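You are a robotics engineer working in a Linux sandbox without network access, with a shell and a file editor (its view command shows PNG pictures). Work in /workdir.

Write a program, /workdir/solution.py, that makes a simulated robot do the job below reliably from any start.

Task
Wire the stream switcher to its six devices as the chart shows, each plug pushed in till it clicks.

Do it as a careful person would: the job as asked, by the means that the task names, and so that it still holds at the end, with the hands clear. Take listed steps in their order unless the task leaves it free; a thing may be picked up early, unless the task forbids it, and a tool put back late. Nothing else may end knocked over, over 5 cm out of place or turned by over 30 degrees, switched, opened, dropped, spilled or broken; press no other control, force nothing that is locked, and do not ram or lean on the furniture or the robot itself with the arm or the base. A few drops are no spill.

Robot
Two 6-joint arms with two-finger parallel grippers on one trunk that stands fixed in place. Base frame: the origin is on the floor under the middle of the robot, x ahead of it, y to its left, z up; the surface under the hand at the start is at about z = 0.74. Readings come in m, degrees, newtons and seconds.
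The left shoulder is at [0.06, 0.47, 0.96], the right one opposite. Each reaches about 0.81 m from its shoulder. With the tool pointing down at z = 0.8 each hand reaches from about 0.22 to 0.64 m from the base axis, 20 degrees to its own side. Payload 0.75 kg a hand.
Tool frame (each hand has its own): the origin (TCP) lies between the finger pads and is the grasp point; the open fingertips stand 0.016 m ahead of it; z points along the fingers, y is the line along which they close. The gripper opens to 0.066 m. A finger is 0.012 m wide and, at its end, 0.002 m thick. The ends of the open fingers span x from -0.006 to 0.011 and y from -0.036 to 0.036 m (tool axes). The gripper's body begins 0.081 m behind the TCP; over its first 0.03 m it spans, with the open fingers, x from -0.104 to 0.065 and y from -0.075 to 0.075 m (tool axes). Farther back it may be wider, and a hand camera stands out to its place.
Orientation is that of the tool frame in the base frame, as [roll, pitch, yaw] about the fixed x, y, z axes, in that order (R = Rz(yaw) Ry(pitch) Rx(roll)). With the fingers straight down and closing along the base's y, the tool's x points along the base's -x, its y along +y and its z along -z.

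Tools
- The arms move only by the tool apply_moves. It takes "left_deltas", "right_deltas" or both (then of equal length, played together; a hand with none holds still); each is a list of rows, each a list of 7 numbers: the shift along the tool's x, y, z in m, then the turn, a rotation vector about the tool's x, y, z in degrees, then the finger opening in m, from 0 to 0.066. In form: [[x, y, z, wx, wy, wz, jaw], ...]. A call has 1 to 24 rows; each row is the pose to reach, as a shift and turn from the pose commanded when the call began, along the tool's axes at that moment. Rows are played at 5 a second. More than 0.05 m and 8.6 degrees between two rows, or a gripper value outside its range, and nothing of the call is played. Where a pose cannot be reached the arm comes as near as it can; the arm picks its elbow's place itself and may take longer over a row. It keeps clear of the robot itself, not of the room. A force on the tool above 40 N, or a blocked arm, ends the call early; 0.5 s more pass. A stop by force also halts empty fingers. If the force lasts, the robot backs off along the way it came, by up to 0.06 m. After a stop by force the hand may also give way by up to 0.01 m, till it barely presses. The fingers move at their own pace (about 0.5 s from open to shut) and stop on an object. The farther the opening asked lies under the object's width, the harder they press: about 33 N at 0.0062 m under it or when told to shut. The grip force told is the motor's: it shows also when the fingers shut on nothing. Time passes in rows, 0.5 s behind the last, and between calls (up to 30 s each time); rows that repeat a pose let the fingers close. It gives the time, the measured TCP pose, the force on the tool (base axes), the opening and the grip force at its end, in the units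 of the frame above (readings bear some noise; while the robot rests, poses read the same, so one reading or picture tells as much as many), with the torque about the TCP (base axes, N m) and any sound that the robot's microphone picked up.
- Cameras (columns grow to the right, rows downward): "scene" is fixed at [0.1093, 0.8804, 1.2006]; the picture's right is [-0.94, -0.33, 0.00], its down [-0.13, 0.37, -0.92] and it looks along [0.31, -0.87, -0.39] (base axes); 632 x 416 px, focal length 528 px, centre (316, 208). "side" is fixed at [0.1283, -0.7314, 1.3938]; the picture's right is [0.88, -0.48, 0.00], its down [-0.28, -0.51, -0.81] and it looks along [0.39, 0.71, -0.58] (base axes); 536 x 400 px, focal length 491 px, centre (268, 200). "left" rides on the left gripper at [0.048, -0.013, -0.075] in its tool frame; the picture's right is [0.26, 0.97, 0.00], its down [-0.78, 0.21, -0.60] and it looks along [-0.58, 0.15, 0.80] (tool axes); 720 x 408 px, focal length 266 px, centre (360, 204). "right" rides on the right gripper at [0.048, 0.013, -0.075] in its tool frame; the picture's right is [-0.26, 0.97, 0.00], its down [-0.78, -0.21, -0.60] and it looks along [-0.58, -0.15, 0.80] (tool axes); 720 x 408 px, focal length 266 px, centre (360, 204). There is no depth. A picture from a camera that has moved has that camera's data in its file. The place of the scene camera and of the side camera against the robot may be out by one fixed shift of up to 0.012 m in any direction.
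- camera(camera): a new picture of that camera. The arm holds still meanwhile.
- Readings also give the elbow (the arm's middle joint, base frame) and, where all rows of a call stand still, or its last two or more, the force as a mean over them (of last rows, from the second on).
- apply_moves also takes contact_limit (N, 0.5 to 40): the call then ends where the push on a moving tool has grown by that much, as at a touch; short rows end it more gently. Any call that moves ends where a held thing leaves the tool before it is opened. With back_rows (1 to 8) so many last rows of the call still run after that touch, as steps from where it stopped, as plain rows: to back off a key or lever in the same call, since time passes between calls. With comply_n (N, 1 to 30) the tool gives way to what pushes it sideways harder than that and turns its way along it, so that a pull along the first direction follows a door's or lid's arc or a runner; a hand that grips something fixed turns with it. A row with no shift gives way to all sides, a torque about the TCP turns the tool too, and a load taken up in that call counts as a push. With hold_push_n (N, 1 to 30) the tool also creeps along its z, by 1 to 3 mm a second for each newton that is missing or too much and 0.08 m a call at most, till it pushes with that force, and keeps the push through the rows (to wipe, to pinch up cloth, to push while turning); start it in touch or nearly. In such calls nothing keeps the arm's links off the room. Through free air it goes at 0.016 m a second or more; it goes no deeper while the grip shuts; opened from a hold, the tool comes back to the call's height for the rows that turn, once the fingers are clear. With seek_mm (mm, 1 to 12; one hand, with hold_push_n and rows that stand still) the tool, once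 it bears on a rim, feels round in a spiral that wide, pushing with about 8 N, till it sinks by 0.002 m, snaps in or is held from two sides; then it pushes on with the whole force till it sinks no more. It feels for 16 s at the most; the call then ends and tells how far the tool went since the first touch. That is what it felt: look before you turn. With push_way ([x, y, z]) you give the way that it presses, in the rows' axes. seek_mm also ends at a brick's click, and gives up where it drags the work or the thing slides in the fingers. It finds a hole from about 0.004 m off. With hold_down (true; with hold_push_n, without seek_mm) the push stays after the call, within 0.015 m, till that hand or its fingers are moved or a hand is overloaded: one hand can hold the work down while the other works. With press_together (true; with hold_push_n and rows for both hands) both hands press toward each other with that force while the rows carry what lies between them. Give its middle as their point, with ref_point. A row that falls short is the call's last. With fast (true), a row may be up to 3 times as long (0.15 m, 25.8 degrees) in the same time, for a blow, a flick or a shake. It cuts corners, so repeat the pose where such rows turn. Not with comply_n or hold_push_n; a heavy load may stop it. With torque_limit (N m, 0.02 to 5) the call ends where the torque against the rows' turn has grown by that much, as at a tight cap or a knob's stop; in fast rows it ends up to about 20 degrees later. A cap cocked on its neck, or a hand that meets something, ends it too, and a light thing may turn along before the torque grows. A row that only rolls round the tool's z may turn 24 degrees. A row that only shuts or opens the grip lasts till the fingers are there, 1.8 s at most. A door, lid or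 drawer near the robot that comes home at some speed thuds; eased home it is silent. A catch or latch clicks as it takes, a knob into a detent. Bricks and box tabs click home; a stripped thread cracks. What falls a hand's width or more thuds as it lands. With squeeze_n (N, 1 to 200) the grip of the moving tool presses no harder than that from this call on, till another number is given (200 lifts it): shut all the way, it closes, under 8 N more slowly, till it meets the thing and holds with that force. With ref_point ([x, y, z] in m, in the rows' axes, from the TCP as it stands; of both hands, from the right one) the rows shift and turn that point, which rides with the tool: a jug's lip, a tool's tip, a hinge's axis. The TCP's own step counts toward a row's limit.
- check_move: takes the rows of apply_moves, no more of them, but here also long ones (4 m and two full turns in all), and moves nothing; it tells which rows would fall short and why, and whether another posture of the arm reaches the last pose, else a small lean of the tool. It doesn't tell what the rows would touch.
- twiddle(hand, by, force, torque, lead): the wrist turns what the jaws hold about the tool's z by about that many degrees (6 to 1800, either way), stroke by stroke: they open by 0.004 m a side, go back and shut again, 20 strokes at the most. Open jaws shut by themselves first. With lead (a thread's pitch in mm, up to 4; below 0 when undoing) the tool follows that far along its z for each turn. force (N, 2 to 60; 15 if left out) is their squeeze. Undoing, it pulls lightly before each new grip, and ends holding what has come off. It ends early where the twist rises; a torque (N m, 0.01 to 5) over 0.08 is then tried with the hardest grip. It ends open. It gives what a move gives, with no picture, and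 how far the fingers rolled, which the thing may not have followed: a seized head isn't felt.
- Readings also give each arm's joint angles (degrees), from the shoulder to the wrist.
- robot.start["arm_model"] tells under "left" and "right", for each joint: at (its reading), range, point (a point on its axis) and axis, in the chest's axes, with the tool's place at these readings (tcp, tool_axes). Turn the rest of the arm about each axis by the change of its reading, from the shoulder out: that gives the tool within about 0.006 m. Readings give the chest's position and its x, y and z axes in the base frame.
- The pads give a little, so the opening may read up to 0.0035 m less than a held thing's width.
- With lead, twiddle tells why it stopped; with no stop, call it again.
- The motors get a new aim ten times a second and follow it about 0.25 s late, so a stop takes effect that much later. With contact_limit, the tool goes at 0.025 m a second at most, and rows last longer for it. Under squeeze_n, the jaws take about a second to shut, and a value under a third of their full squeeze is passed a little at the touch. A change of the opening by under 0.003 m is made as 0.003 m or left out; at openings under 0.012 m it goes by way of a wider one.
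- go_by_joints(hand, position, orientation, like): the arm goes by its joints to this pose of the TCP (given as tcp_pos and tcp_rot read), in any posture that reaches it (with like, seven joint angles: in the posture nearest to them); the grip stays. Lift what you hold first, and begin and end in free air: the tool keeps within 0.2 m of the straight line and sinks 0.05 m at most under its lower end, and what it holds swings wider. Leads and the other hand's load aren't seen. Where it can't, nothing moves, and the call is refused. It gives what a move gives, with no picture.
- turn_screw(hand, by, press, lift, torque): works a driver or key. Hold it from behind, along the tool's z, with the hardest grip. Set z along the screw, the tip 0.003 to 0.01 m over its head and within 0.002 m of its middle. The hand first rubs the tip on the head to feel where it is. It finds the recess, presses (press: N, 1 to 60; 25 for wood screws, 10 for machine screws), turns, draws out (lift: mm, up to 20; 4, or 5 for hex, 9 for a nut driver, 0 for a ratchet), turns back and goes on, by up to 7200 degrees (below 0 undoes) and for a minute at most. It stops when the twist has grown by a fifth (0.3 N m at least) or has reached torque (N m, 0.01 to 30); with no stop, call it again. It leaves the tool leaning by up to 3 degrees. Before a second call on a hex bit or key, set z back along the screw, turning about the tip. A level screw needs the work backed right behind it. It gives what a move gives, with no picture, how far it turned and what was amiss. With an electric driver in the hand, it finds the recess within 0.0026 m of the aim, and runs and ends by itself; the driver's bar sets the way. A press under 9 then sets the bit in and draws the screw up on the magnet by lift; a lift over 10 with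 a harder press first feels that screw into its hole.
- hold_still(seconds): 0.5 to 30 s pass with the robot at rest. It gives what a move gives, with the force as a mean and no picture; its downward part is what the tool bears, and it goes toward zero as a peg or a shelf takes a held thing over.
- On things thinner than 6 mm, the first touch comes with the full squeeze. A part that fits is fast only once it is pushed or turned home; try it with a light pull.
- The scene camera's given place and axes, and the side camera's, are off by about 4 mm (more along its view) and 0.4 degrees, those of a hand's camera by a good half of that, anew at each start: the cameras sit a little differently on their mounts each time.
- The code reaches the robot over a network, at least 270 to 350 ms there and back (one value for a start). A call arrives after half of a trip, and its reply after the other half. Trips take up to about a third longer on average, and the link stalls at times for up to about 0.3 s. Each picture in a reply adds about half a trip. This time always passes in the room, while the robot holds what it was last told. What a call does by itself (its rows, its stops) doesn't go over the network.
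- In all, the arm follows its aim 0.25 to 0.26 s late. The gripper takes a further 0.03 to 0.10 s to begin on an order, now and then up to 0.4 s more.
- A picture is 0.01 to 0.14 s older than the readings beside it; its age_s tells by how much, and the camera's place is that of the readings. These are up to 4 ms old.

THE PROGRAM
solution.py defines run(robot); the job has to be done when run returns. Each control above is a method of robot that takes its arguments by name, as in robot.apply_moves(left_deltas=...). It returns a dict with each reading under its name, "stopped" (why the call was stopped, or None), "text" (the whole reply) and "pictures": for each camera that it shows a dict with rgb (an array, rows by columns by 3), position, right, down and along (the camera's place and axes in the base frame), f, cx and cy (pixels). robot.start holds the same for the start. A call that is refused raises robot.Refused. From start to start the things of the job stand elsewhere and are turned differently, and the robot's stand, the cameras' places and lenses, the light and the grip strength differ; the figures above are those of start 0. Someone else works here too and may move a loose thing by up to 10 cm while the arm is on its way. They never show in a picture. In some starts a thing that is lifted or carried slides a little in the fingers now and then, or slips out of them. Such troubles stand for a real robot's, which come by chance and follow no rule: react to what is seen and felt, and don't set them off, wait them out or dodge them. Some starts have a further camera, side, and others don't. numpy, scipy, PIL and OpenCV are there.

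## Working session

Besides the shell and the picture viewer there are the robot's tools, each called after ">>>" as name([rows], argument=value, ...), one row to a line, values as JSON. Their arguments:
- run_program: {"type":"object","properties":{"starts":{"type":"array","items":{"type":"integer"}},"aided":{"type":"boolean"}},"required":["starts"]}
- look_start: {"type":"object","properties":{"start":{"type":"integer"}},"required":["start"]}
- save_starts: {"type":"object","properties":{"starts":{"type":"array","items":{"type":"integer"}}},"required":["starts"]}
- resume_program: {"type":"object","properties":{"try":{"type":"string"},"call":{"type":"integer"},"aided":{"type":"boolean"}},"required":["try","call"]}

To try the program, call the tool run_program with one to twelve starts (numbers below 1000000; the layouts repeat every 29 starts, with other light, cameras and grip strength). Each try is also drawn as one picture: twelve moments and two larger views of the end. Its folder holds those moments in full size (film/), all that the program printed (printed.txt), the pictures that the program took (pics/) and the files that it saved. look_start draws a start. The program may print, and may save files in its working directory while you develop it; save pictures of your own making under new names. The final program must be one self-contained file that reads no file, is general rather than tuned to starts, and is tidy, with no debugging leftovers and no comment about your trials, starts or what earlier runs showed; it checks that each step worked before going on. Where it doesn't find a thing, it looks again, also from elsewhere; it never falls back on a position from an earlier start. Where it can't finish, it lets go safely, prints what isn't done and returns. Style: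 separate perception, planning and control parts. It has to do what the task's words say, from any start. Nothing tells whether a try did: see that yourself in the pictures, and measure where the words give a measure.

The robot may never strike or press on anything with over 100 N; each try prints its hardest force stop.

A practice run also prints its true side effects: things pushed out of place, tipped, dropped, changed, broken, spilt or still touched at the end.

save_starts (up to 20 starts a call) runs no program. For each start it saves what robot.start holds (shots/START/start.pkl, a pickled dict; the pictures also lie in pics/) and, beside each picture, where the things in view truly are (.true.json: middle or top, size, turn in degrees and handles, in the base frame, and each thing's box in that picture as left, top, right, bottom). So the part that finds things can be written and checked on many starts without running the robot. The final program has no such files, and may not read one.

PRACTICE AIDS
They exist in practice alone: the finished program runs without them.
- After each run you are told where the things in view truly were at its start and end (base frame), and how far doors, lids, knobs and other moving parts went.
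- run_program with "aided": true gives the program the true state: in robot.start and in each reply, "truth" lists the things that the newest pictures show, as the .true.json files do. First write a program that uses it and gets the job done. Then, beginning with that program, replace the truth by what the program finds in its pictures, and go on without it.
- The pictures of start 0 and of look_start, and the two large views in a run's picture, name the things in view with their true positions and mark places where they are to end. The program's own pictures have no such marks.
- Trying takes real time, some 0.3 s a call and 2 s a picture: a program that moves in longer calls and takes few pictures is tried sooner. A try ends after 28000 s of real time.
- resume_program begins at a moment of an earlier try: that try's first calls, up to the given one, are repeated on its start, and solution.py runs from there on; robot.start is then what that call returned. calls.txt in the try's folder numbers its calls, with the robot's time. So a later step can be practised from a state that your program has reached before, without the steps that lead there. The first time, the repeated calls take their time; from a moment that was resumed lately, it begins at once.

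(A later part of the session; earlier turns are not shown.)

>>> run_program(starts=[2003,2004,2005,2006,2007,2008,2009,2010,2011,2020,2026,2021])

```text
start 2003: the program ran to its end; ended at 1110 s after 788 calls; force stops 0; side effects: none; picture: runs/030_start2003/film.png
truly, at the start (base frame, m): yellow lead middle [0.347, 0.16, 0.743]; yellow plug middle [0.456, 0.218, 0.746], turned -80.0 degrees; yellow plug middle [0.476, 0.151, 0.746], turned -79.0 degrees; red lead middle [0.321, -0.1, 0.745]; red plug middle [0.441, -0.06, 0.747], turned -89.0 degrees; red plug middle [0.441, -0.134, 0.746], turned -90.0 degrees; purple lead middle [0.338, 0.238, 0.745]; purple plug middle [0.426, 0.342, 0.747], turned -56.0 degrees; purple plug middle [0.463, 0.281, 0.747], turned -53.0 degrees; white lead middle [0.34, -0.026, 0.743]; white plug middle [0.423, 0.065, 0.746], turned -60.0 degrees; white plug middle [0.462, 0.006, 0.746], turned -60.0 degrees; blue lead middle [0.267, -0.333, 0.742]; blue plug middle [0.389, -0.366, 0.746], turned -121.0 degrees; blue plug middle [0.353, -0.426, 0.746], turned -122.0 degrees; green lead middle [0.365, -0.257, 0.743]
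truly, at the end (base frame, m): yellow lead middle [0.445, 0.193, 0.751]; yellow plug middle [0.549, 0.338, 0.763], turned -89.0 degrees; yellow plug middle [0.534, 0.046, 0.764], turned -91.0 degrees; red lead middle [0.429, 0.11, 0.753]; red plug middle [0.542, 0.23, 0.765], turned -90.0 degrees; red plug middle [0.532, 0.003, 0.764], turned -91.0 degrees; purple lead middle [0.424, 0.049, 0.75]; purple plug middle [0.558, 0.13, 0.764], turned -90.0 degrees; purple plug middle [0.543, -0.039, 0.764], turned -90.0 degrees; white lead middle [0.425, -0.176, 0.75]; white plug middle [0.532, -0.081, 0.764], turned -89.0 degrees; white plug middle [0.547, -0.265, 0.763], turned -91.0 degrees; blue lead middle [0.435, -0.255, 0.752]; blue plug middle [0.535, -0.123, 0.764], turned -89.0 degrees; blue plug middle [0.55, -0.375, 0.764], turned -90.0 degrees; green lead middle [0.446, -0.317, 0.751]

start 2004: the program ran to its end; ended at 1183 s after 807 calls; force stops 0; side effects: none; picture: runs/030_start2004/film.png
truly, at the start (base frame, m): yellow lead middle [0.301, 0.224, 0.743]; yellow plug middle [0.413, 0.283, 0.746], turned -78.0 degrees; yellow plug middle [0.427, 0.215, 0.746], turned -78.0 degrees; red lead middle [0.319, -0.032, 0.743]; red plug middle [0.435, 0.012, 0.746], turned -85.0 degrees; red plug middle [0.443, -0.058, 0.746], turned -86.0 degrees; purple lead middle [0.289, 0.384, 0.743]; purple plug middle [0.412, 0.439, 0.747], turned -81.0 degrees; purple plug middle [0.423, 0.37, 0.747], turned -81.0 degrees; white lead middle [0.376, 0.078, 0.743]; white plug middle [0.465, 0.164, 0.746], turned -62.0 degrees; white plug middle [0.498, 0.102, 0.746], turned -62.0 degrees; blue lead middle [0.371, -0.234, 0.743];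 blue plug middle [0.495, -0.257, 0.746], turned -114.0 degrees; blue plug middle [0.466, -0.321, 0.746], turned -118.0 degrees; green lead middle [0.295, -0.139, 0.744]
truly, at the end (base frame, m): yellow lead middle [0.444, 0.293, 0.75]; yellow plug middle [0.549, 0.437, 0.763], turned -89.0 degrees; yellow plug middle [0.534, 0.146, 0.764], turned -91.0 degrees; red lead middle [0.428, 0.214, 0.753]; red plug middle [0.542, 0.33, 0.764], turned -90.0 degrees; red plug middle [0.532, 0.104, 0.764], turned -90.0 degrees; purple lead middle [0.424, 0.153, 0.751]; purple plug middle [0.557, 0.235, 0.764], turned -90.0 degrees; purple plug middle [0.543, 0.061, 0.764], turned -90.0 degrees; white lead middle [0.426, -0.064, 0.75]; white plug middle [0.532, 0.019, 0.764], turned -89.0 degrees; white plug middle [0.547, -0.165, 0.764], turned -91.0 degrees; blue lead middle [0.441, -0.169, 0.753]; blue plug middle [0.535, -0.023, 0.764], turned -90.0 degrees; blue plug middle [0.548, -0.275, 0.764], turned -90.0 degrees; green lead middle [0.446, -0.211, 0.754]

start 2005: the program ran to its end; ended at 1032 s after 722 calls; force stops 0; side effects: none; picture: runs/030_start2005/film.png
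truly, at the start (base frame, m): yellow lead middle [0.326, 0.286, 0.743]; yellow plug middle [0.45, 0.311, 0.746], turned -94.0 degrees; yellow plug middle [0.445, 0.241, 0.746], turned -94.0 degrees; red lead middle [0.332, -0.037, 0.743]; red plug middle [0.454, -0.028, 0.746], turned -100.0 degrees; red plug middle [0.444, -0.094, 0.746], turned -106.0 degrees; purple lead middle [0.37, 0.485, 0.743]; purple plug middle [0.5, 0.453, 0.747], turned -119.0 degrees; purple plug middle [0.467, 0.392, 0.747], turned -119.0 degrees; white lead middle [0.331, 0.082, 0.743]; white plug middle [0.458, 0.115, 0.746], turned -87.0 degrees; white plug middle [0.443, 0.043, 0.746], turned -91.0 degrees; blue lead middle [0.314, -0.329, 0.743]; blue plug middle [0.438, -0.305, 0.746], turned -95.0 degrees; blue plug middle [0.432, -0.374, 0.746], turned -95.0 degrees; green lead middle [0.385, -0.183, 0.743]
truly, at the end (base frame, m): yellow lead middle [0.442, 0.294, 0.751]; yellow plug middle [0.549, 0.434, 0.763], turned -89.0 degrees; yellow plug middle [0.534, 0.151, 0.764], turned -91.0 degrees; red lead middle [0.427, 0.217, 0.752]; red plug middle [0.542, 0.33, 0.764], turned -89.0 degrees; red plug middle [0.532, 0.108, 0.764], turned -91.0 degrees; purple lead middle [0.424, 0.152, 0.75]; purple plug middle [0.557, 0.23, 0.764], turned -90.0 degrees; purple plug middle [0.543, 0.066, 0.764], turned -90.0 degrees; white lead middle [0.426, -0.067, 0.749]; white plug middle [0.532, 0.024, 0.764], turned -88.0 degrees; white plug middle [0.547, -0.165, 0.764], turned -91.0 degrees; blue lead middle [0.442, -0.165, 0.753]; blue plug middle [0.535, -0.018, 0.764], turned -90.0 degrees; blue plug middle [0.549, -0.275, 0.764], turned -90.0 degrees; green lead middle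 [0.446, -0.211, 0.753]

start 2006: the program ran to its end; ended at 1120 s after 780 calls; force stops 0; side effects: none; picture: runs/030_start2006/film.png
truly, at the start (base frame, m): yellow lead middle [0.375, 0.183, 0.743]; yellow plug middle [0.5, 0.205, 0.746], turned -96.0 degrees; yellow plug middle [0.492, 0.136, 0.746], turned -96.0 degrees; red lead middle [0.354, -0.144, 0.743]; red plug middle [0.478, -0.127, 0.746], turned -98.0 degrees; red plug middle [0.468, -0.196, 0.746], turned -98.0 degrees; purple lead middle [0.351, 0.298, 0.743]; purple plug middle [0.477, 0.345, 0.747], turned -84.0 degrees; purple plug middle [0.483, 0.275, 0.747], turned -84.0 degrees; white lead middle [0.333, 0.062, 0.743]; white plug middle [0.457, 0.076, 0.746], turned -100.0 degrees; white plug middle [0.445, 0.007, 0.746], turned -100.0 degrees; blue lead middle [0.3, -0.428, 0.744]; blue plug middle [0.409, -0.362, 0.746], turned -75.0 degrees; blue plug middle [0.426, -0.431, 0.746], turned -75.0 degrees; green lead middle [0.383, -0.352, 0.743]
truly, at the end (base frame, m): yellow lead middle [0.444, 0.191, 0.751]; yellow plug middle [0.549, 0.334, 0.764], turned -88.0 degrees; yellow plug middle [0.534, 0.045, 0.764], turned -91.0 degrees; red lead middle [0.429, 0.112, 0.752]; red plug middle [0.542, 0.23, 0.764], turned -90.0 degrees; red plug middle [0.532, 0.003, 0.764], turned -92.0 degrees; purple lead middle [0.427, 0.058, 0.748]; purple plug middle [0.558, 0.132, 0.764], turned -90.0 degrees; purple plug middle [0.543, -0.04, 0.764], turned -90.0 degrees; white lead middle [0.425, -0.176, 0.749]; white plug middle [0.531, -0.084, 0.763], turned -85.0 degrees; white plug middle [0.547, -0.264, 0.764], turned -91.0 degrees; blue lead middle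 [0.434, -0.253, 0.752]; blue plug middle [0.535, -0.124, 0.764], turned -89.0 degrees; blue plug middle [0.549, -0.375, 0.764], turned -91.0 degrees; green lead middle [0.442, -0.315, 0.752]

start 2007: the program ran to its end; ended at 1231 s after 825 calls; force stops 0; side effects: none; picture: runs/030_start2007/film.png
truly, at the start (base frame, m): yellow lead middle [0.287, 0.242, 0.743]; yellow plug middle [0.409, 0.274, 0.746], turned -90.0 degrees; yellow plug middle [0.406, 0.218, 0.746], turned -84.0 degrees; red lead middle [0.344, -0.002, 0.743]; red plug middle [0.466, 0.022, 0.746], turned -95.0 degrees; red plug middle [0.46, -0.048, 0.746], turned -95.0 degrees; purple lead middle [0.277, 0.361, 0.743]; purple plug middle [0.417, 0.401, 0.747], turned -81.0 degrees; purple plug middle [0.396, 0.328, 0.747], turned -87.0 degrees; white lead middle [0.316, 0.123, 0.743]; white plug middle [0.437, 0.135, 0.746], turned -98.0 degrees; white plug middle [0.429, 0.068, 0.746], turned -103.0 degrees; blue lead middle [0.36, -0.353, 0.743]; blue plug middle [0.467, -0.284, 0.746], turned -73.0 degrees; blue plug middle [0.487, -0.351, 0.746], turned -73.0 degrees; green lead middle [0.362, -0.139, 0.743]
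truly, at the end (base frame, m): yellow lead middle [0.44, 0.298, 0.75]; yellow plug middle [0.549, 0.435, 0.763], turned -89.0 degrees; yellow plug middle [0.534, 0.16, 0.764], turned -90.0 degrees; red lead middle [0.425, 0.224, 0.752]; red plug middle [0.542, 0.329, 0.763], turned -89.0 degrees; red plug middle [0.532, 0.119, 0.763], turned -94.0 degrees; purple lead middle [0.423, 0.162, 0.751]; purple plug middle [0.556, 0.234, 0.764], turned -92.0 degrees; purple plug middle [0.543, 0.076, 0.764], turned -90.0 degrees; white lead middle [0.427, -0.066, 0.75]; white plug middle [0.532, 0.033, 0.764], turned -89.0 degrees; white plug middle [0.547, -0.164, 0.764], turned -91.0 degrees; blue lead middle [0.437, -0.146, 0.752]; blue plug middle [0.535, -0.009, 0.764], turned -89.0 degrees; blue plug middle [0.549, -0.274, 0.764], turned -91.0 degrees; green lead middle [0.449, -0.209, 0.752]

start 2008: the program ran to its end; ended at 1270 s after 871 calls; force stops 1, the hardest at 40 N; side effects: none; picture: runs/030_start2008/film.png
truly, at the start (base frame, m): yellow lead middle [0.327, 0.189, 0.743]; yellow plug middle [0.451, 0.211, 0.746], turned -96.0 degrees; yellow plug middle [0.445, 0.142, 0.746], turned -96.0 degrees; red lead middle [0.374, -0.187, 0.743]; red plug middle [0.452, -0.09, 0.746], turned -55.0 degrees; red plug middle [0.492, -0.147, 0.746], turned -55.0 degrees; purple lead middle [0.283, 0.264, 0.745]; purple plug middle [0.398, 0.334, 0.747], turned -73.0 degrees; purple plug middle [0.418, 0.266, 0.747], turned -75.0 degrees; white lead middle [0.357, -0.043, 0.743]; white plug middle [0.455, 0.035, 0.746], turned -68.0 degrees; white plug middle [0.481, -0.03, 0.746], turned -68.0 degrees; blue lead middle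 [0.355, -0.37, 0.743]; blue plug middle [0.481, -0.388, 0.746], turned -114.0 degrees; blue plug middle [0.453, -0.452, 0.746], turned -114.0 degrees; green lead middle [0.326, -0.264, 0.745]
truly, at the end (base frame, m): yellow lead middle [0.443, 0.19, 0.751]; yellow plug middle [0.549, 0.334, 0.764], turned -88.0 degrees; yellow plug middle [0.534, 0.046, 0.764], turned -91.0 degrees; red lead middle [0.429, 0.11, 0.753]; red plug middle [0.542, 0.23, 0.764], turned -90.0 degrees; red plug middle [0.532, 0.003, 0.764], turned -90.0 degrees; purple lead middle [0.424, 0.049, 0.75]; purple plug middle [0.557, 0.132, 0.764], turned -90.0 degrees; purple plug middle [0.543, -0.039, 0.764], turned -90.0 degrees; white lead middle [0.424, -0.179, 0.749]; white plug middle [0.531, -0.083, 0.763], turned -86.0 degrees; white plug middle [0.547, -0.265, 0.763], turned -91.0 degrees; blue lead middle [0.434, -0.251, 0.751]; blue plug middle [0.535, -0.123, 0.764], turned -89.0 degrees; blue plug middle [0.55, -0.375, 0.764], turned -91.0 degrees; green lead middle [0.46, -0.322, 0.761]

start 2009: the program ran to its end; ended at 1238 s after 842 calls; force stops 0; side effects: none; picture: runs/030_start2009/film.png
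truly, at the start (base frame, m): yellow lead middle [0.354, 0.261, 0.744]; yellow plug middle [0.475, 0.296, 0.746], turned -89.0 degrees; yellow plug middle [0.476, 0.227, 0.747], turned -90.0 degrees; red lead middle [0.364, 0.023, 0.743]; red plug middle [0.487, 0.008, 0.746], turned -113.0 degrees; red plug middle [0.46, -0.056, 0.746], turned -113.0 degrees; purple lead middle [0.312, 0.445, 0.743]; purple plug middle [0.446, 0.434, 0.747], turned -110.0 degrees; purple plug middle [0.423, 0.368, 0.747], turned -110.0 degrees; white lead middle [0.357, 0.192, 0.744]; white plug middle [0.478, 0.167, 0.746], turned -118.0 degrees; white plug middle [0.446, 0.105, 0.746], turned -118.0 degrees; blue lead middle [0.351, -0.242, 0.743]; blue plug middle [0.482, -0.253, 0.746], turned -122.0 degrees; blue plug middle [0.445, -0.313, 0.746], turned -122.0 degrees; green lead middle [0.258, -0.162, 0.742]
truly, at the end (base frame, m): yellow lead middle [0.445, 0.293, 0.75]; yellow plug middle [0.549, 0.437, 0.764], turned -89.0 degrees; yellow plug middle [0.534, 0.145, 0.764], turned -91.0 degrees; red lead middle [0.427, 0.215, 0.752]; red plug middle [0.542, 0.329, 0.763], turned -89.0 degrees; red plug middle [0.532, 0.103, 0.764], turned -91.0 degrees; purple lead middle [0.423, 0.154, 0.751]; purple plug middle [0.555, 0.236, 0.764], turned -92.0 degrees; purple plug middle [0.543, 0.061, 0.764], turned -90.0 degrees; white lead middle [0.425, -0.076, 0.75]; white plug middle [0.532, 0.018, 0.764], turned -89.0 degrees; white plug middle [0.547, -0.164, 0.764], turned -92.0 degrees; blue lead middle [0.436, -0.16, 0.752]; blue plug middle [0.535, -0.023, 0.764], turned -89.0 degrees; blue plug middle [0.549, -0.274, 0.764], turned -91.0 degrees; green lead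 middle [0.443, -0.216, 0.752]

start 2010: the program ran to its end; ended at 1315 s after 887 calls; force stops 1, the hardest at 40 N; side effects: none; picture: runs/030_start2010/film.png
truly, at the start (base frame, m): yellow lead middle [0.382, 0.248, 0.743]; yellow plug middle [0.501, 0.29, 0.746], turned -86.0 degrees; yellow plug middle [0.505, 0.22, 0.746], turned -87.0 degrees; red lead middle [0.338, -0.068, 0.744]; red plug middle [0.454, -0.023, 0.746], turned -82.0 degrees; red plug middle [0.458, -0.084, 0.746], turned -81.0 degrees; purple lead middle [0.335, 0.411, 0.743]; purple plug middle [0.463, 0.451, 0.747], turned -88.0 degrees; purple plug middle [0.466, 0.381, 0.747], turned -88.0 degrees; white lead middle [0.36, 0.022, 0.743]; white plug middle [0.454, 0.104, 0.746], turned -65.0 degrees; white plug middle [0.483, 0.041, 0.746], turned -65.0 degrees; blue lead middle [0.259, -0.253, 0.742]; blue plug middle [0.384, -0.27, 0.746], turned -114.0 degrees; blue plug middle [0.356, -0.334, 0.746], turned -114.0 degrees; green lead middle [0.348, -0.143, 0.745]
truly, at the end (base frame, m): yellow lead middle [0.448, 0.3, 0.751]; yellow plug middle [0.549, 0.449, 0.764], turned -89.0 degrees; yellow plug middle [0.534, 0.147, 0.764], turned -91.0 degrees; red lead middle [0.427, 0.218, 0.752]; red plug middle [0.542, 0.329, 0.763], turned -87.0 degrees; red plug middle [0.532, 0.105, 0.764], turned -92.0 degrees; purple lead middle [0.423, 0.153, 0.751]; purple plug middle [0.557, 0.231, 0.764], turned -90.0 degrees; purple plug middle [0.542, 0.063, 0.764], turned -90.0 degrees; white lead middle [0.427, -0.058, 0.75]; white plug middle [0.532, 0.021, 0.764], turned -92.0 degrees; white plug middle [0.547, -0.162, 0.764], turned -91.0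 degrees; blue lead middle [0.432, -0.146, 0.751]; blue plug middle [0.535, -0.022, 0.764], turned -89.0 degrees; blue plug middle [0.548, -0.268, 0.764], turned -95.0 degrees; green lead middle [0.444, -0.216, 0.753]

start 2011: the program ran to its end; ended at 1146 s after 795 calls; force stops 0; side effects: none; picture: runs/030_start2011/film.png
truly, at the start (base frame, m): yellow lead middle [0.342, 0.3, 0.743]; yellow plug middle [0.468, 0.306, 0.746], turned -104.0 degrees; yellow plug middle [0.452, 0.237, 0.746], turned -103.0 degrees; red lead middle [0.341, -0.046, 0.743]; red plug middle [0.448, 0.019, 0.746], turned -75.0 degrees; red plug middle [0.466, -0.049, 0.746], turned -75.0 degrees; purple lead middle [0.302, 0.313, 0.744]; purple plug middle [0.377, 0.426, 0.747], turned -49.0 degrees; purple plug middle [0.422, 0.37, 0.747], turned -52.0 degrees; white lead middle [0.353, 0.113, 0.743]; white plug middle [0.471, 0.152, 0.746], turned -88.0 degrees; white plug middle [0.474, 0.082, 0.746], turned -88.0 degrees; blue lead middle [0.336, -0.38, 0.743]; blue plug middle [0.43, -0.294, 0.746], turned -63.0 degrees; blue plug middle [0.461, -0.356, 0.746], turned -63.0 degrees; green lead middle [0.363, -0.215, 0.743]
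truly, at the end (base frame, m): yellow lead middle [0.441, 0.298, 0.751]; yellow plug middle [0.549, 0.437, 0.764], turned -89.0 degrees; yellow plug middle [0.534, 0.157, 0.764], turned -91.0 degrees; red lead middle [0.426, 0.224, 0.752]; red plug middle [0.542, 0.33, 0.763], turned -90.0 degrees; red plug middle [0.532, 0.115, 0.764], turned -92.0 degrees; purple lead middle [0.424, 0.154, 0.75]; purple plug middle [0.558, 0.231, 0.764], turned -90.0 degrees; purple plug middle [0.543, 0.073, 0.764], turned -90.0 degrees; white lead middle [0.426, -0.07, 0.75]; white plug middle [0.532, 0.03, 0.764], turned -88.0 degrees; white plug middle [0.547, -0.165, 0.764], turned -91.0 degrees; blue lead middle [0.437, -0.148, 0.752]; blue plug middle [0.535, -0.012, 0.764], turned -89.0 degrees; blue plug middle [0.55, -0.275, 0.764], turned -91.0 degrees; green lead middle [0.447, -0.21, 0.751]

start 2020: the program ran to its end; ended at 1217 s after 827 calls; force stops 1, the hardest at 40 N; side effects: none; picture: runs/030_start2020/film.png
truly, at the start (base frame, m): yellow lead middle [0.326, 0.274, 0.743]; yellow plug middle [0.452, 0.266, 0.746], turned -110.0 degrees; yellow plug middle [0.428, 0.2, 0.746], turned -110.0 degrees; red lead middle [0.34, -0.095, 0.743]; red plug middle [0.425, -0.005, 0.746], turned -58.0 degrees; red plug middle [0.461, -0.065, 0.746], turned -61.0 degrees; purple lead middle [0.371, 0.43, 0.743]; purple plug middle [0.503, 0.403, 0.747], turned -116.0 degrees; purple plug middle [0.472, 0.341, 0.747], turned -116.0 degrees; white lead middle [0.349, 0.022, 0.743]; white plug middle [0.429, 0.117, 0.746], turned -56.0 degrees; white plug middle [0.469, 0.059, 0.746], turned -57.0 degrees; blue lead middle [0.254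, -0.246, 0.742]; blue plug middle [0.381, -0.244, 0.747], turned -104.0 degrees; blue plug middle [0.361, -0.313, 0.746], turned -106.0 degrees; green lead middle [0.37, -0.22, 0.743]
truly, at the end (base frame, m): yellow lead middle [0.463, 0.248, 0.757]; yellow plug middle [0.543, 0.424, 0.764], turned -77.0 degrees; yellow plug middle [0.534, 0.145, 0.764], turned -89.0 degrees; red lead middle [0.472, 0.175, 0.762]; red plug middle [0.541, 0.327, 0.764], turned 97.0 degrees; red plug middle [0.532, 0.104, 0.764], turned 87.0 degrees; purple lead middle [0.425, 0.161, 0.756]; purple plug middle [0.557, 0.227, 0.764], turned -90.0 degrees; purple plug middle [0.542, 0.061, 0.764], turned -91.0 degrees; white lead middle [0.452, -0.023, 0.757]; white plug middle [0.532, 0.02, 0.763], turned -91.0 degrees; white plug middle [0.547, -0.163, 0.764], turned -95.0 degrees; blue lead middle [0.435, -0.153, 0.751]; blue plug middle [0.535, -0.023, 0.764], turned -90.0 degrees; blue plug middle [0.55, -0.275, 0.764], turned -91.0 degrees; green lead middle [0.462, -0.239, 0.755]

start 2026: the program ran to its end; ended at 3624 s after 2344 calls; force stops 7, the hardest at 40 N; side effects: stream pack on the floor; stream green lead a on the floor; stream green lead b on the floor; picture: runs/030_start2026/film.png
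truly, at the start (base frame, m): yellow lead middle [0.317, 0.286, 0.744]; yellow plug middle [0.415, 0.365, 0.746], turned -65.0 degrees; yellow plug middle [0.444, 0.302, 0.747], turned -70.0 degrees; red lead middle [0.3, 0.095, 0.743]; red plug middle [0.419, 0.132, 0.746], turned -89.0 degrees; red plug middle [0.42, 0.062, 0.746], turned -89.0 degrees; purple lead middle [0.322, 0.503, 0.743]; purple plug middle [0.455, 0.516, 0.747], turned -99.0 degrees; purple plug middle [0.444, 0.447, 0.747], turned -99.0 degrees; white lead middle [0.334, 0.223, 0.744]; white plug middle [0.451, 0.252, 0.746], turned -90.0 degrees; white plug middle [0.455, 0.183, 0.746], turned -93.0 degrees; blue lead middle [0.31, -0.155, 0.743]; blue plug middle [0.437, -0.145, 0.746], turned -101.0 degrees; blue plug middle [0.423, -0.213, 0.746], turned -101.0 degrees; green lead middle [0.307, -0.049, 0.743]
truly, at the end (base frame, m): yellow lead middle [0.446, 0.387, 0.75]; yellow plug middle [0.549, 0.534, 0.764], turned -88.0 degrees; yellow plug middle [0.534, 0.248, 0.764], turned -91.0 degrees; red lead middle [0.471, 0.262, 0.759]; red plug middle [0.532, 0.205, 0.764], turned -90.0 degrees; red plug middle [0.54, 0.422, 0.764], turned -83.0 degrees; purple lead middle [0.425, 0.238, 0.75]; purple plug middle [0.558, 0.33, 0.764], turned -89.0 degrees; purple plug middle [0.543, 0.164, 0.764], turned -90.0 degrees; white lead middle [0.442, 0.065, 0.751]; white plug middle [0.532, 0.122, 0.764], turned -92.0 degrees; white plug middle [0.547, -0.067, 0.764], turned -91.0 degrees; blue lead middle [0.494, -0.104, 0.76]; blue plug middle [0.534, 0.079, 0.764], turned -88.0 degrees; blue plug middle [0.554, -0.257, 0.764], turned -45.0 degrees; green lead middle [0.603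, -0.736, 0.033]
Not done: the green lead is not clicked into the switcher.
Not done: the green lead is not clicked into the power.
Not done: the power is not back in its place.
Not done: the speaker is not back in its place.

start 2021: the program ran to its end; ended at 1261 s after 862 calls; force stops 0; side effects: none; picture: runs/030_start2021/film.png
truly, at the start (base frame, m): yellow lead middle [0.31, 0.13, 0.743]; yellow plug middle [0.399, 0.219, 0.746], turned -60.0 degrees; yellow plug middle [0.434, 0.158, 0.746], turned -61.0 degrees; red lead middle [0.266, -0.098, 0.743]; red plug middle [0.366, -0.023, 0.746], turned -69.0 degrees; red plug middle [0.391, -0.089, 0.746], turned -69.0 degrees; purple lead middle [0.32, 0.397, 0.743]; purple plug middle [0.455, 0.396, 0.747], turned -105.0 degrees; purple plug middle [0.436, 0.328, 0.747], turned -105.0 degrees; white lead middle [0.287, 0.014, 0.743]; white plug middle [0.381, 0.091, 0.746], turned -64.0 degrees; white plug middle [0.412, 0.033, 0.746], turned -69.0 degrees; blue lead middle [0.298, -0.275, 0.744]; blue plug middle [0.42, -0.311, 0.746], turned -123.0 degrees; blue plug middle [0.382, -0.37, 0.746], turned -123.0 degrees; green lead middle [0.261, -0.214, 0.743]
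truly, at the end (base frame, m): yellow lead middle [0.394, 0.241, 0.75]; yellow plug middle [0.499, 0.384, 0.764], turned -89.0 degrees; yellow plug middle [0.484, 0.096, 0.764], turned -91.0 degrees; red lead middle [0.378, 0.162, 0.752]; red plug middle [0.491, 0.279, 0.764], turned -88.0 degrees; red plug middle [0.482, 0.053, 0.764], turned -91.0 degrees; purple lead middle [0.374, 0.099, 0.751]; purple plug middle [0.508, 0.18, 0.764], turned -90.0 degrees; purple plug middle [0.493, 0.011, 0.764], turned -90.0 degrees; white lead middle [0.374, -0.116, 0.751]; white plug middle [0.482, -0.031, 0.764], turned -90.0 degrees; white plug middle [0.496, -0.21, 0.763], turned -95.0 degrees; blue lead middle [0.413, -0.201, 0.757]; blue plug middle [0.485, -0.073, 0.764], turned 91.0 degrees; blue plug middle [0.499, -0.325, 0.764], turned 89.0 degrees; green lead middle [0.394, -0.27, 0.751]
```

```bash
cd /workdir; cmp solution.py old/final_030.py && echo same; for r in runs/030_*; do echo $r $(wc -c < $r/printed.txt); done; ls runs/030_start2026/film; ls runs/030_start2026/pics | wc -l; cat dev/scans.py
```

```text
same
runs/030_start2003 0
runs/030_start2004 0
runs/030_start2005 0
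runs/030_start2006 0
runs/030_start2007 0
runs/030_start2008 0
runs/030_start2009 0
runs/030_start2010 0
runs/030_start2011 0
runs/030_start2020 0
runs/030_start2021 0
runs/030_start2026 209
00_0s.png
01_67s.png
02_178s.png
03_346s.png
04_593s.png
05_908s.png
06_1244s.png
07_1879s.png
08_2197s.png
09_2564s.png
10_3170s.png
11_3624s.png
1368
# overview pictures (camera high) of a hook-free run
import sys,glob,cv2,json,numpy as np
from PIL import Image
cols,scale,run,lo,hi=int(sys.argv[1]),float(sys.argv[2]),sys.argv[3],int(sys.argv[4]),int(sys.argv[5]); tiles=[]
hand=sys.argv[6] if len(sys.argv)>6 else ''; zmin=float(sys.argv[7]) if len(sys.argv)>7 else 0.96
F=sorted(glob.glob(f'/workdir/runs/{run}/pics/*{hand}.png'),key=lambda f:int(f.split('/')[-1].split('_')[0]))
for f in F:
    n=int(f.split('/')[-1].split('_')[0])
    if lo<=n<=hi and json.load(open(f[:-3]+'json'))['position'][2]>zmin:
        t=cv2.resize(np.array(Image.open(f).convert('RGB')),None,fx=scale,fy=scale,interpolation=cv2.INTER_AREA)
        cv2.putText(t,f.split('/')[-1][:-4],(2,12),0,0.42,(255,0,0),1); tiles.append(t)
print(len(tiles))
while len(tiles)%cols: tiles.append(np.zeros_like(tiles[0]))
Image.fromarray(np.vstack([np.hstack(tiles[i:i+cols]) for i in range(0,len(tiles),cols)])).save('/workdir/view/a.png')
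```

View /workdir/runs/030_start2026/film.png

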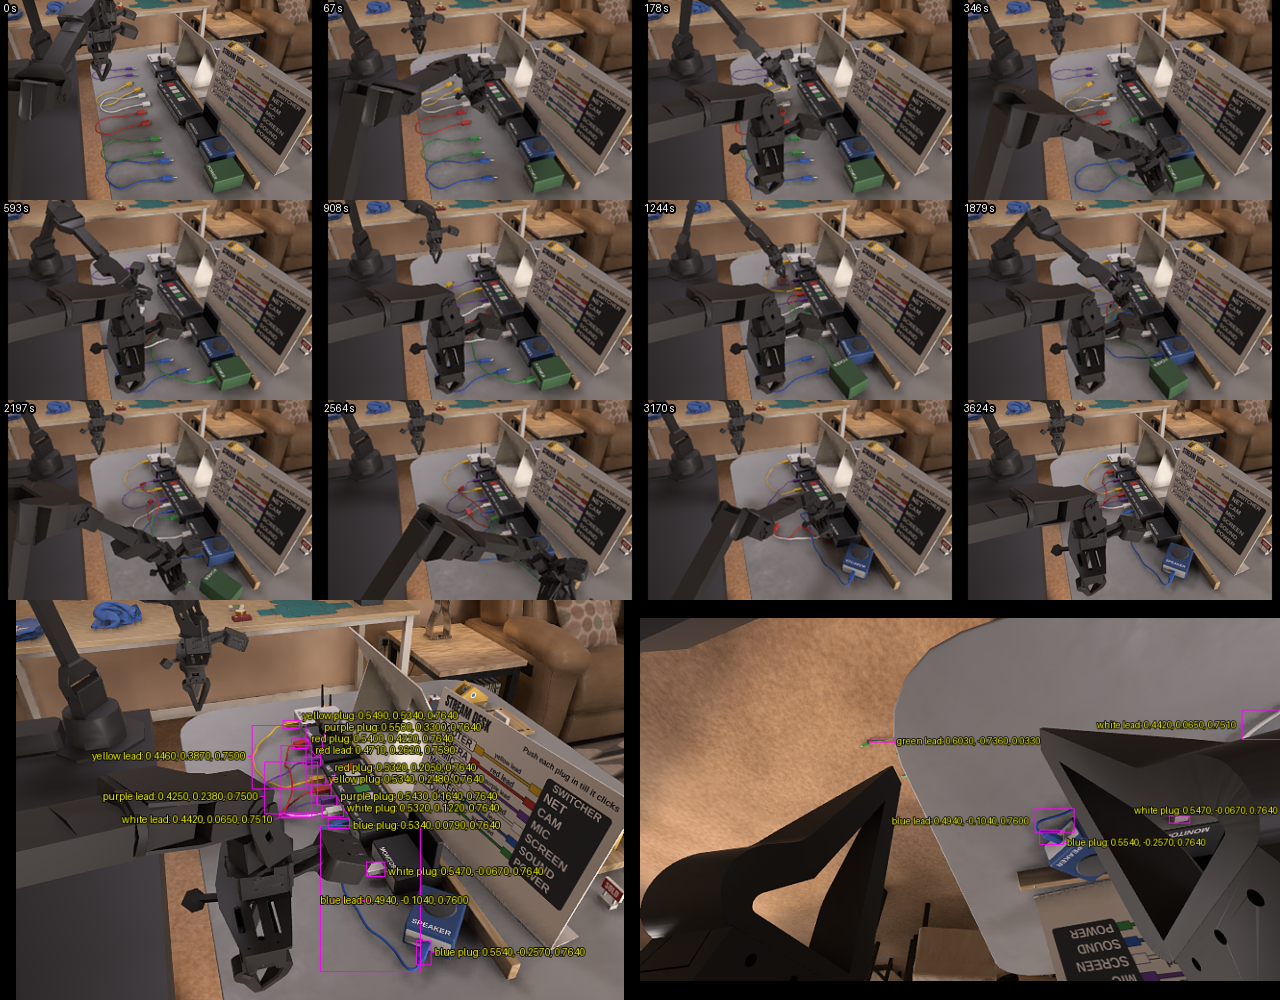

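```bash
cd /workdir && python3 - <<'E'
import glob,json,cv2,numpy as np
from PIL import Image
run='runs/030_start2026'
calls=[l.split() for l in open(run+'/calls.txt') if l[0].isdigit()]
cams=[float(c[1]) for c in calls if c[3]=='camera']
F=sorted((f for f in glob.glob(run+'/pics/*.png') if not f.split('/')[-1].startswith('000_')),key=lambda f:int(f.split('/')[-1].split('_')[0]))
print(len(cams),len(F))
F=[f for f in F if f.endswith(('left.png','right.png'))]; print(len(F))
import pickle
rows=[]
for f,t in zip(F,cams):
    j=json.load(open(f[:-3]+'json')); rows.append((f,t,j['position']))
pickle.dump(rows,open('/tmp/rows.pkl','wb'))
# low episodes
ep=[];cur=None
for f,t,p in rows:
    low=p[2]<0.885
    if low and t>880:
        if cur and t-cur[1]<14 and cur[2]==f[-8]: cur[1]=t; cur[4]=p; cur[6]=f
        else: cur=[t,t,f[-8],p,p,f,f]; ep.append(cur)
for e in ep: print(int(e[0]),int(e[1]),'L' if e[2]=='l' else 'R',np.round(e[3],2)[:2],np.round(e[4],2)[:2],e[5].split('/')[-1][:-4],e[6].split('/')[-1][:-4])
E
```

```text
680 680
680
884 889 L [0.44 0.23] [0.44 0.23] 668_left 672_left
911 940 L [0.35 0.3 ] [0.47 0.52] 688_left 711_left
1024 1063 L [0.41 0.05] [0.44 0.19] 774_left 803_left
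1084 1086 L [ 0.36 -0.02] [ 0.36 -0.02] 817_left 819_left
1113 1115 L [0.41 0.  ] [0.43 0.  ] 838_left 840_left
1142 1144 L [0.4  0.01] [0.43 0.01] 857_left 859_left
1170 1172 L [0.42 0.03] [0.41 0.02] 874_left 876_left
1198 1225 L [0.4  0.01] [0.46 0.4 ] 892_left 912_left
1324 1352 L [0.42 0.37] [0.48 0.41] 975_left 996_left
1368 1381 L [0.48 0.41] [0.48 0.41] 1002_left 1012_left
1400 1421 L [0.48 0.41] [0.48 0.41] 1020_left 1032_left
1436 1461 L [0.47 0.42] [0.49 0.41] 1040_left 1058_left
1499 1549 R [ 0.39 -0.19] [ 0.47 -0.16] 1084_right 1122_right
1579 1592 R [ 0.39 -0.11] [0.35 0.04] 1139_right 1148_right
1618 1637 L [0.42 0.14] [0.39 0.02] 1164_left 1178_left
1712 1748 L [ 0.37 -0.04] [0.45 0.07] 1230_left 1254_left
1765 1777 L [0.46 0.07] [0.46 0.07] 1266_left 1275_left
1800 1819 L [0.46 0.07] [0.45 0.06] 1289_left 1305_left
1847 1847 L [0.46 0.07] [0.46 0.07] 1319_left 1319_left
1865 1865 L [0.46 0.07] [0.46 0.07] 1327_left 1327_left
1886 1886 L [0.46 0.07] [0.46 0.07] 1341_left 1341_left
1922 1955 L [0.42 0.13] [0.44 0.02] 1364_left 1388_left
1982 1984 R [ 0.43 -0.03] [ 0.43 -0.02] 1406_right 1408_right
2039 2049 R [ 0.45 -0.04] [ 0.47 -0.04] 1446_right 1454_right
2074 2079 R [ 0.47 -0.06] [ 0.47 -0.06] 1469_right 1473_right
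2103 2103 R [ 0.48 -0.06] [ 0.48 -0.06] 1488_right 1488_right
2120 2120 R [ 0.48 -0.06] [ 0.48 -0.06] 1500_right 1500_right
2146 2148 R [ 0.41 -0.02] [ 0.41 -0.02] 1517_right 1519_right
2166 2189 R [ 0.38 -0.03] [ 0.43 -0.24] 1531_right 1551_right
2205 2225 R [ 0.42 -0.19] [ 0.44 -0.25] 1562_right 1579_right
2241 2265 R [ 0.4  -0.18] [ 0.43 -0.24] 1589_right 1607_right
2282 2302 R [ 0.4  -0.19] [ 0.43 -0.24] 1618_right 1635_right
2318 2339 R [ 0.42 -0.2 ] [ 0.44 -0.24] 1646_right 1663_right
2355 2374 R [ 0.41 -0.19] [ 0.43 -0.25] 1673_right 1690_right
2390 2403 R [ 0.4  -0.19] [ 0.46 -0.16] 1700_right 1711_right
2420 2614 R [ 0.38 -0.16] [ 0.7  -0.54] 1721_right 1852_right
3077 3146 R [ 0.36 -0.06] [ 0.46 -0.07] 2041_right 2086_right
3161 3161 R [ 0.47 -0.07] [ 0.47 -0.07] 2096_right 2096_right
3199 3244 L [ 0.35 -0.05] [0.47 0.41] 2120_left 2149_left
3260 3305 L [0.37 0.19] [0.45 0.19] 2159_left 2189_left
```

```bash
cd /workdir && cat src/p*.py | diff - solution.py && echo same && wc -l solution.py && python3 -m py_compile solution.py && ls && ls runs 2>/dev/null | tail -20
```

```text
same
2523 solution.py
__pycache__
dev
old
pics
runs
shots
solution.py
src
start0
view
027_start1174
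027_start1175
027_start1180
027_start1183
027_start1185
027_start1214
027_start1243
029_start1243
030_start2003
030_start2004
030_start2005
030_start2006
030_start2007
030_start2008
030_start2009
030_start2010
030_start2011
030_start2020
030_start2021
030_start2026
```

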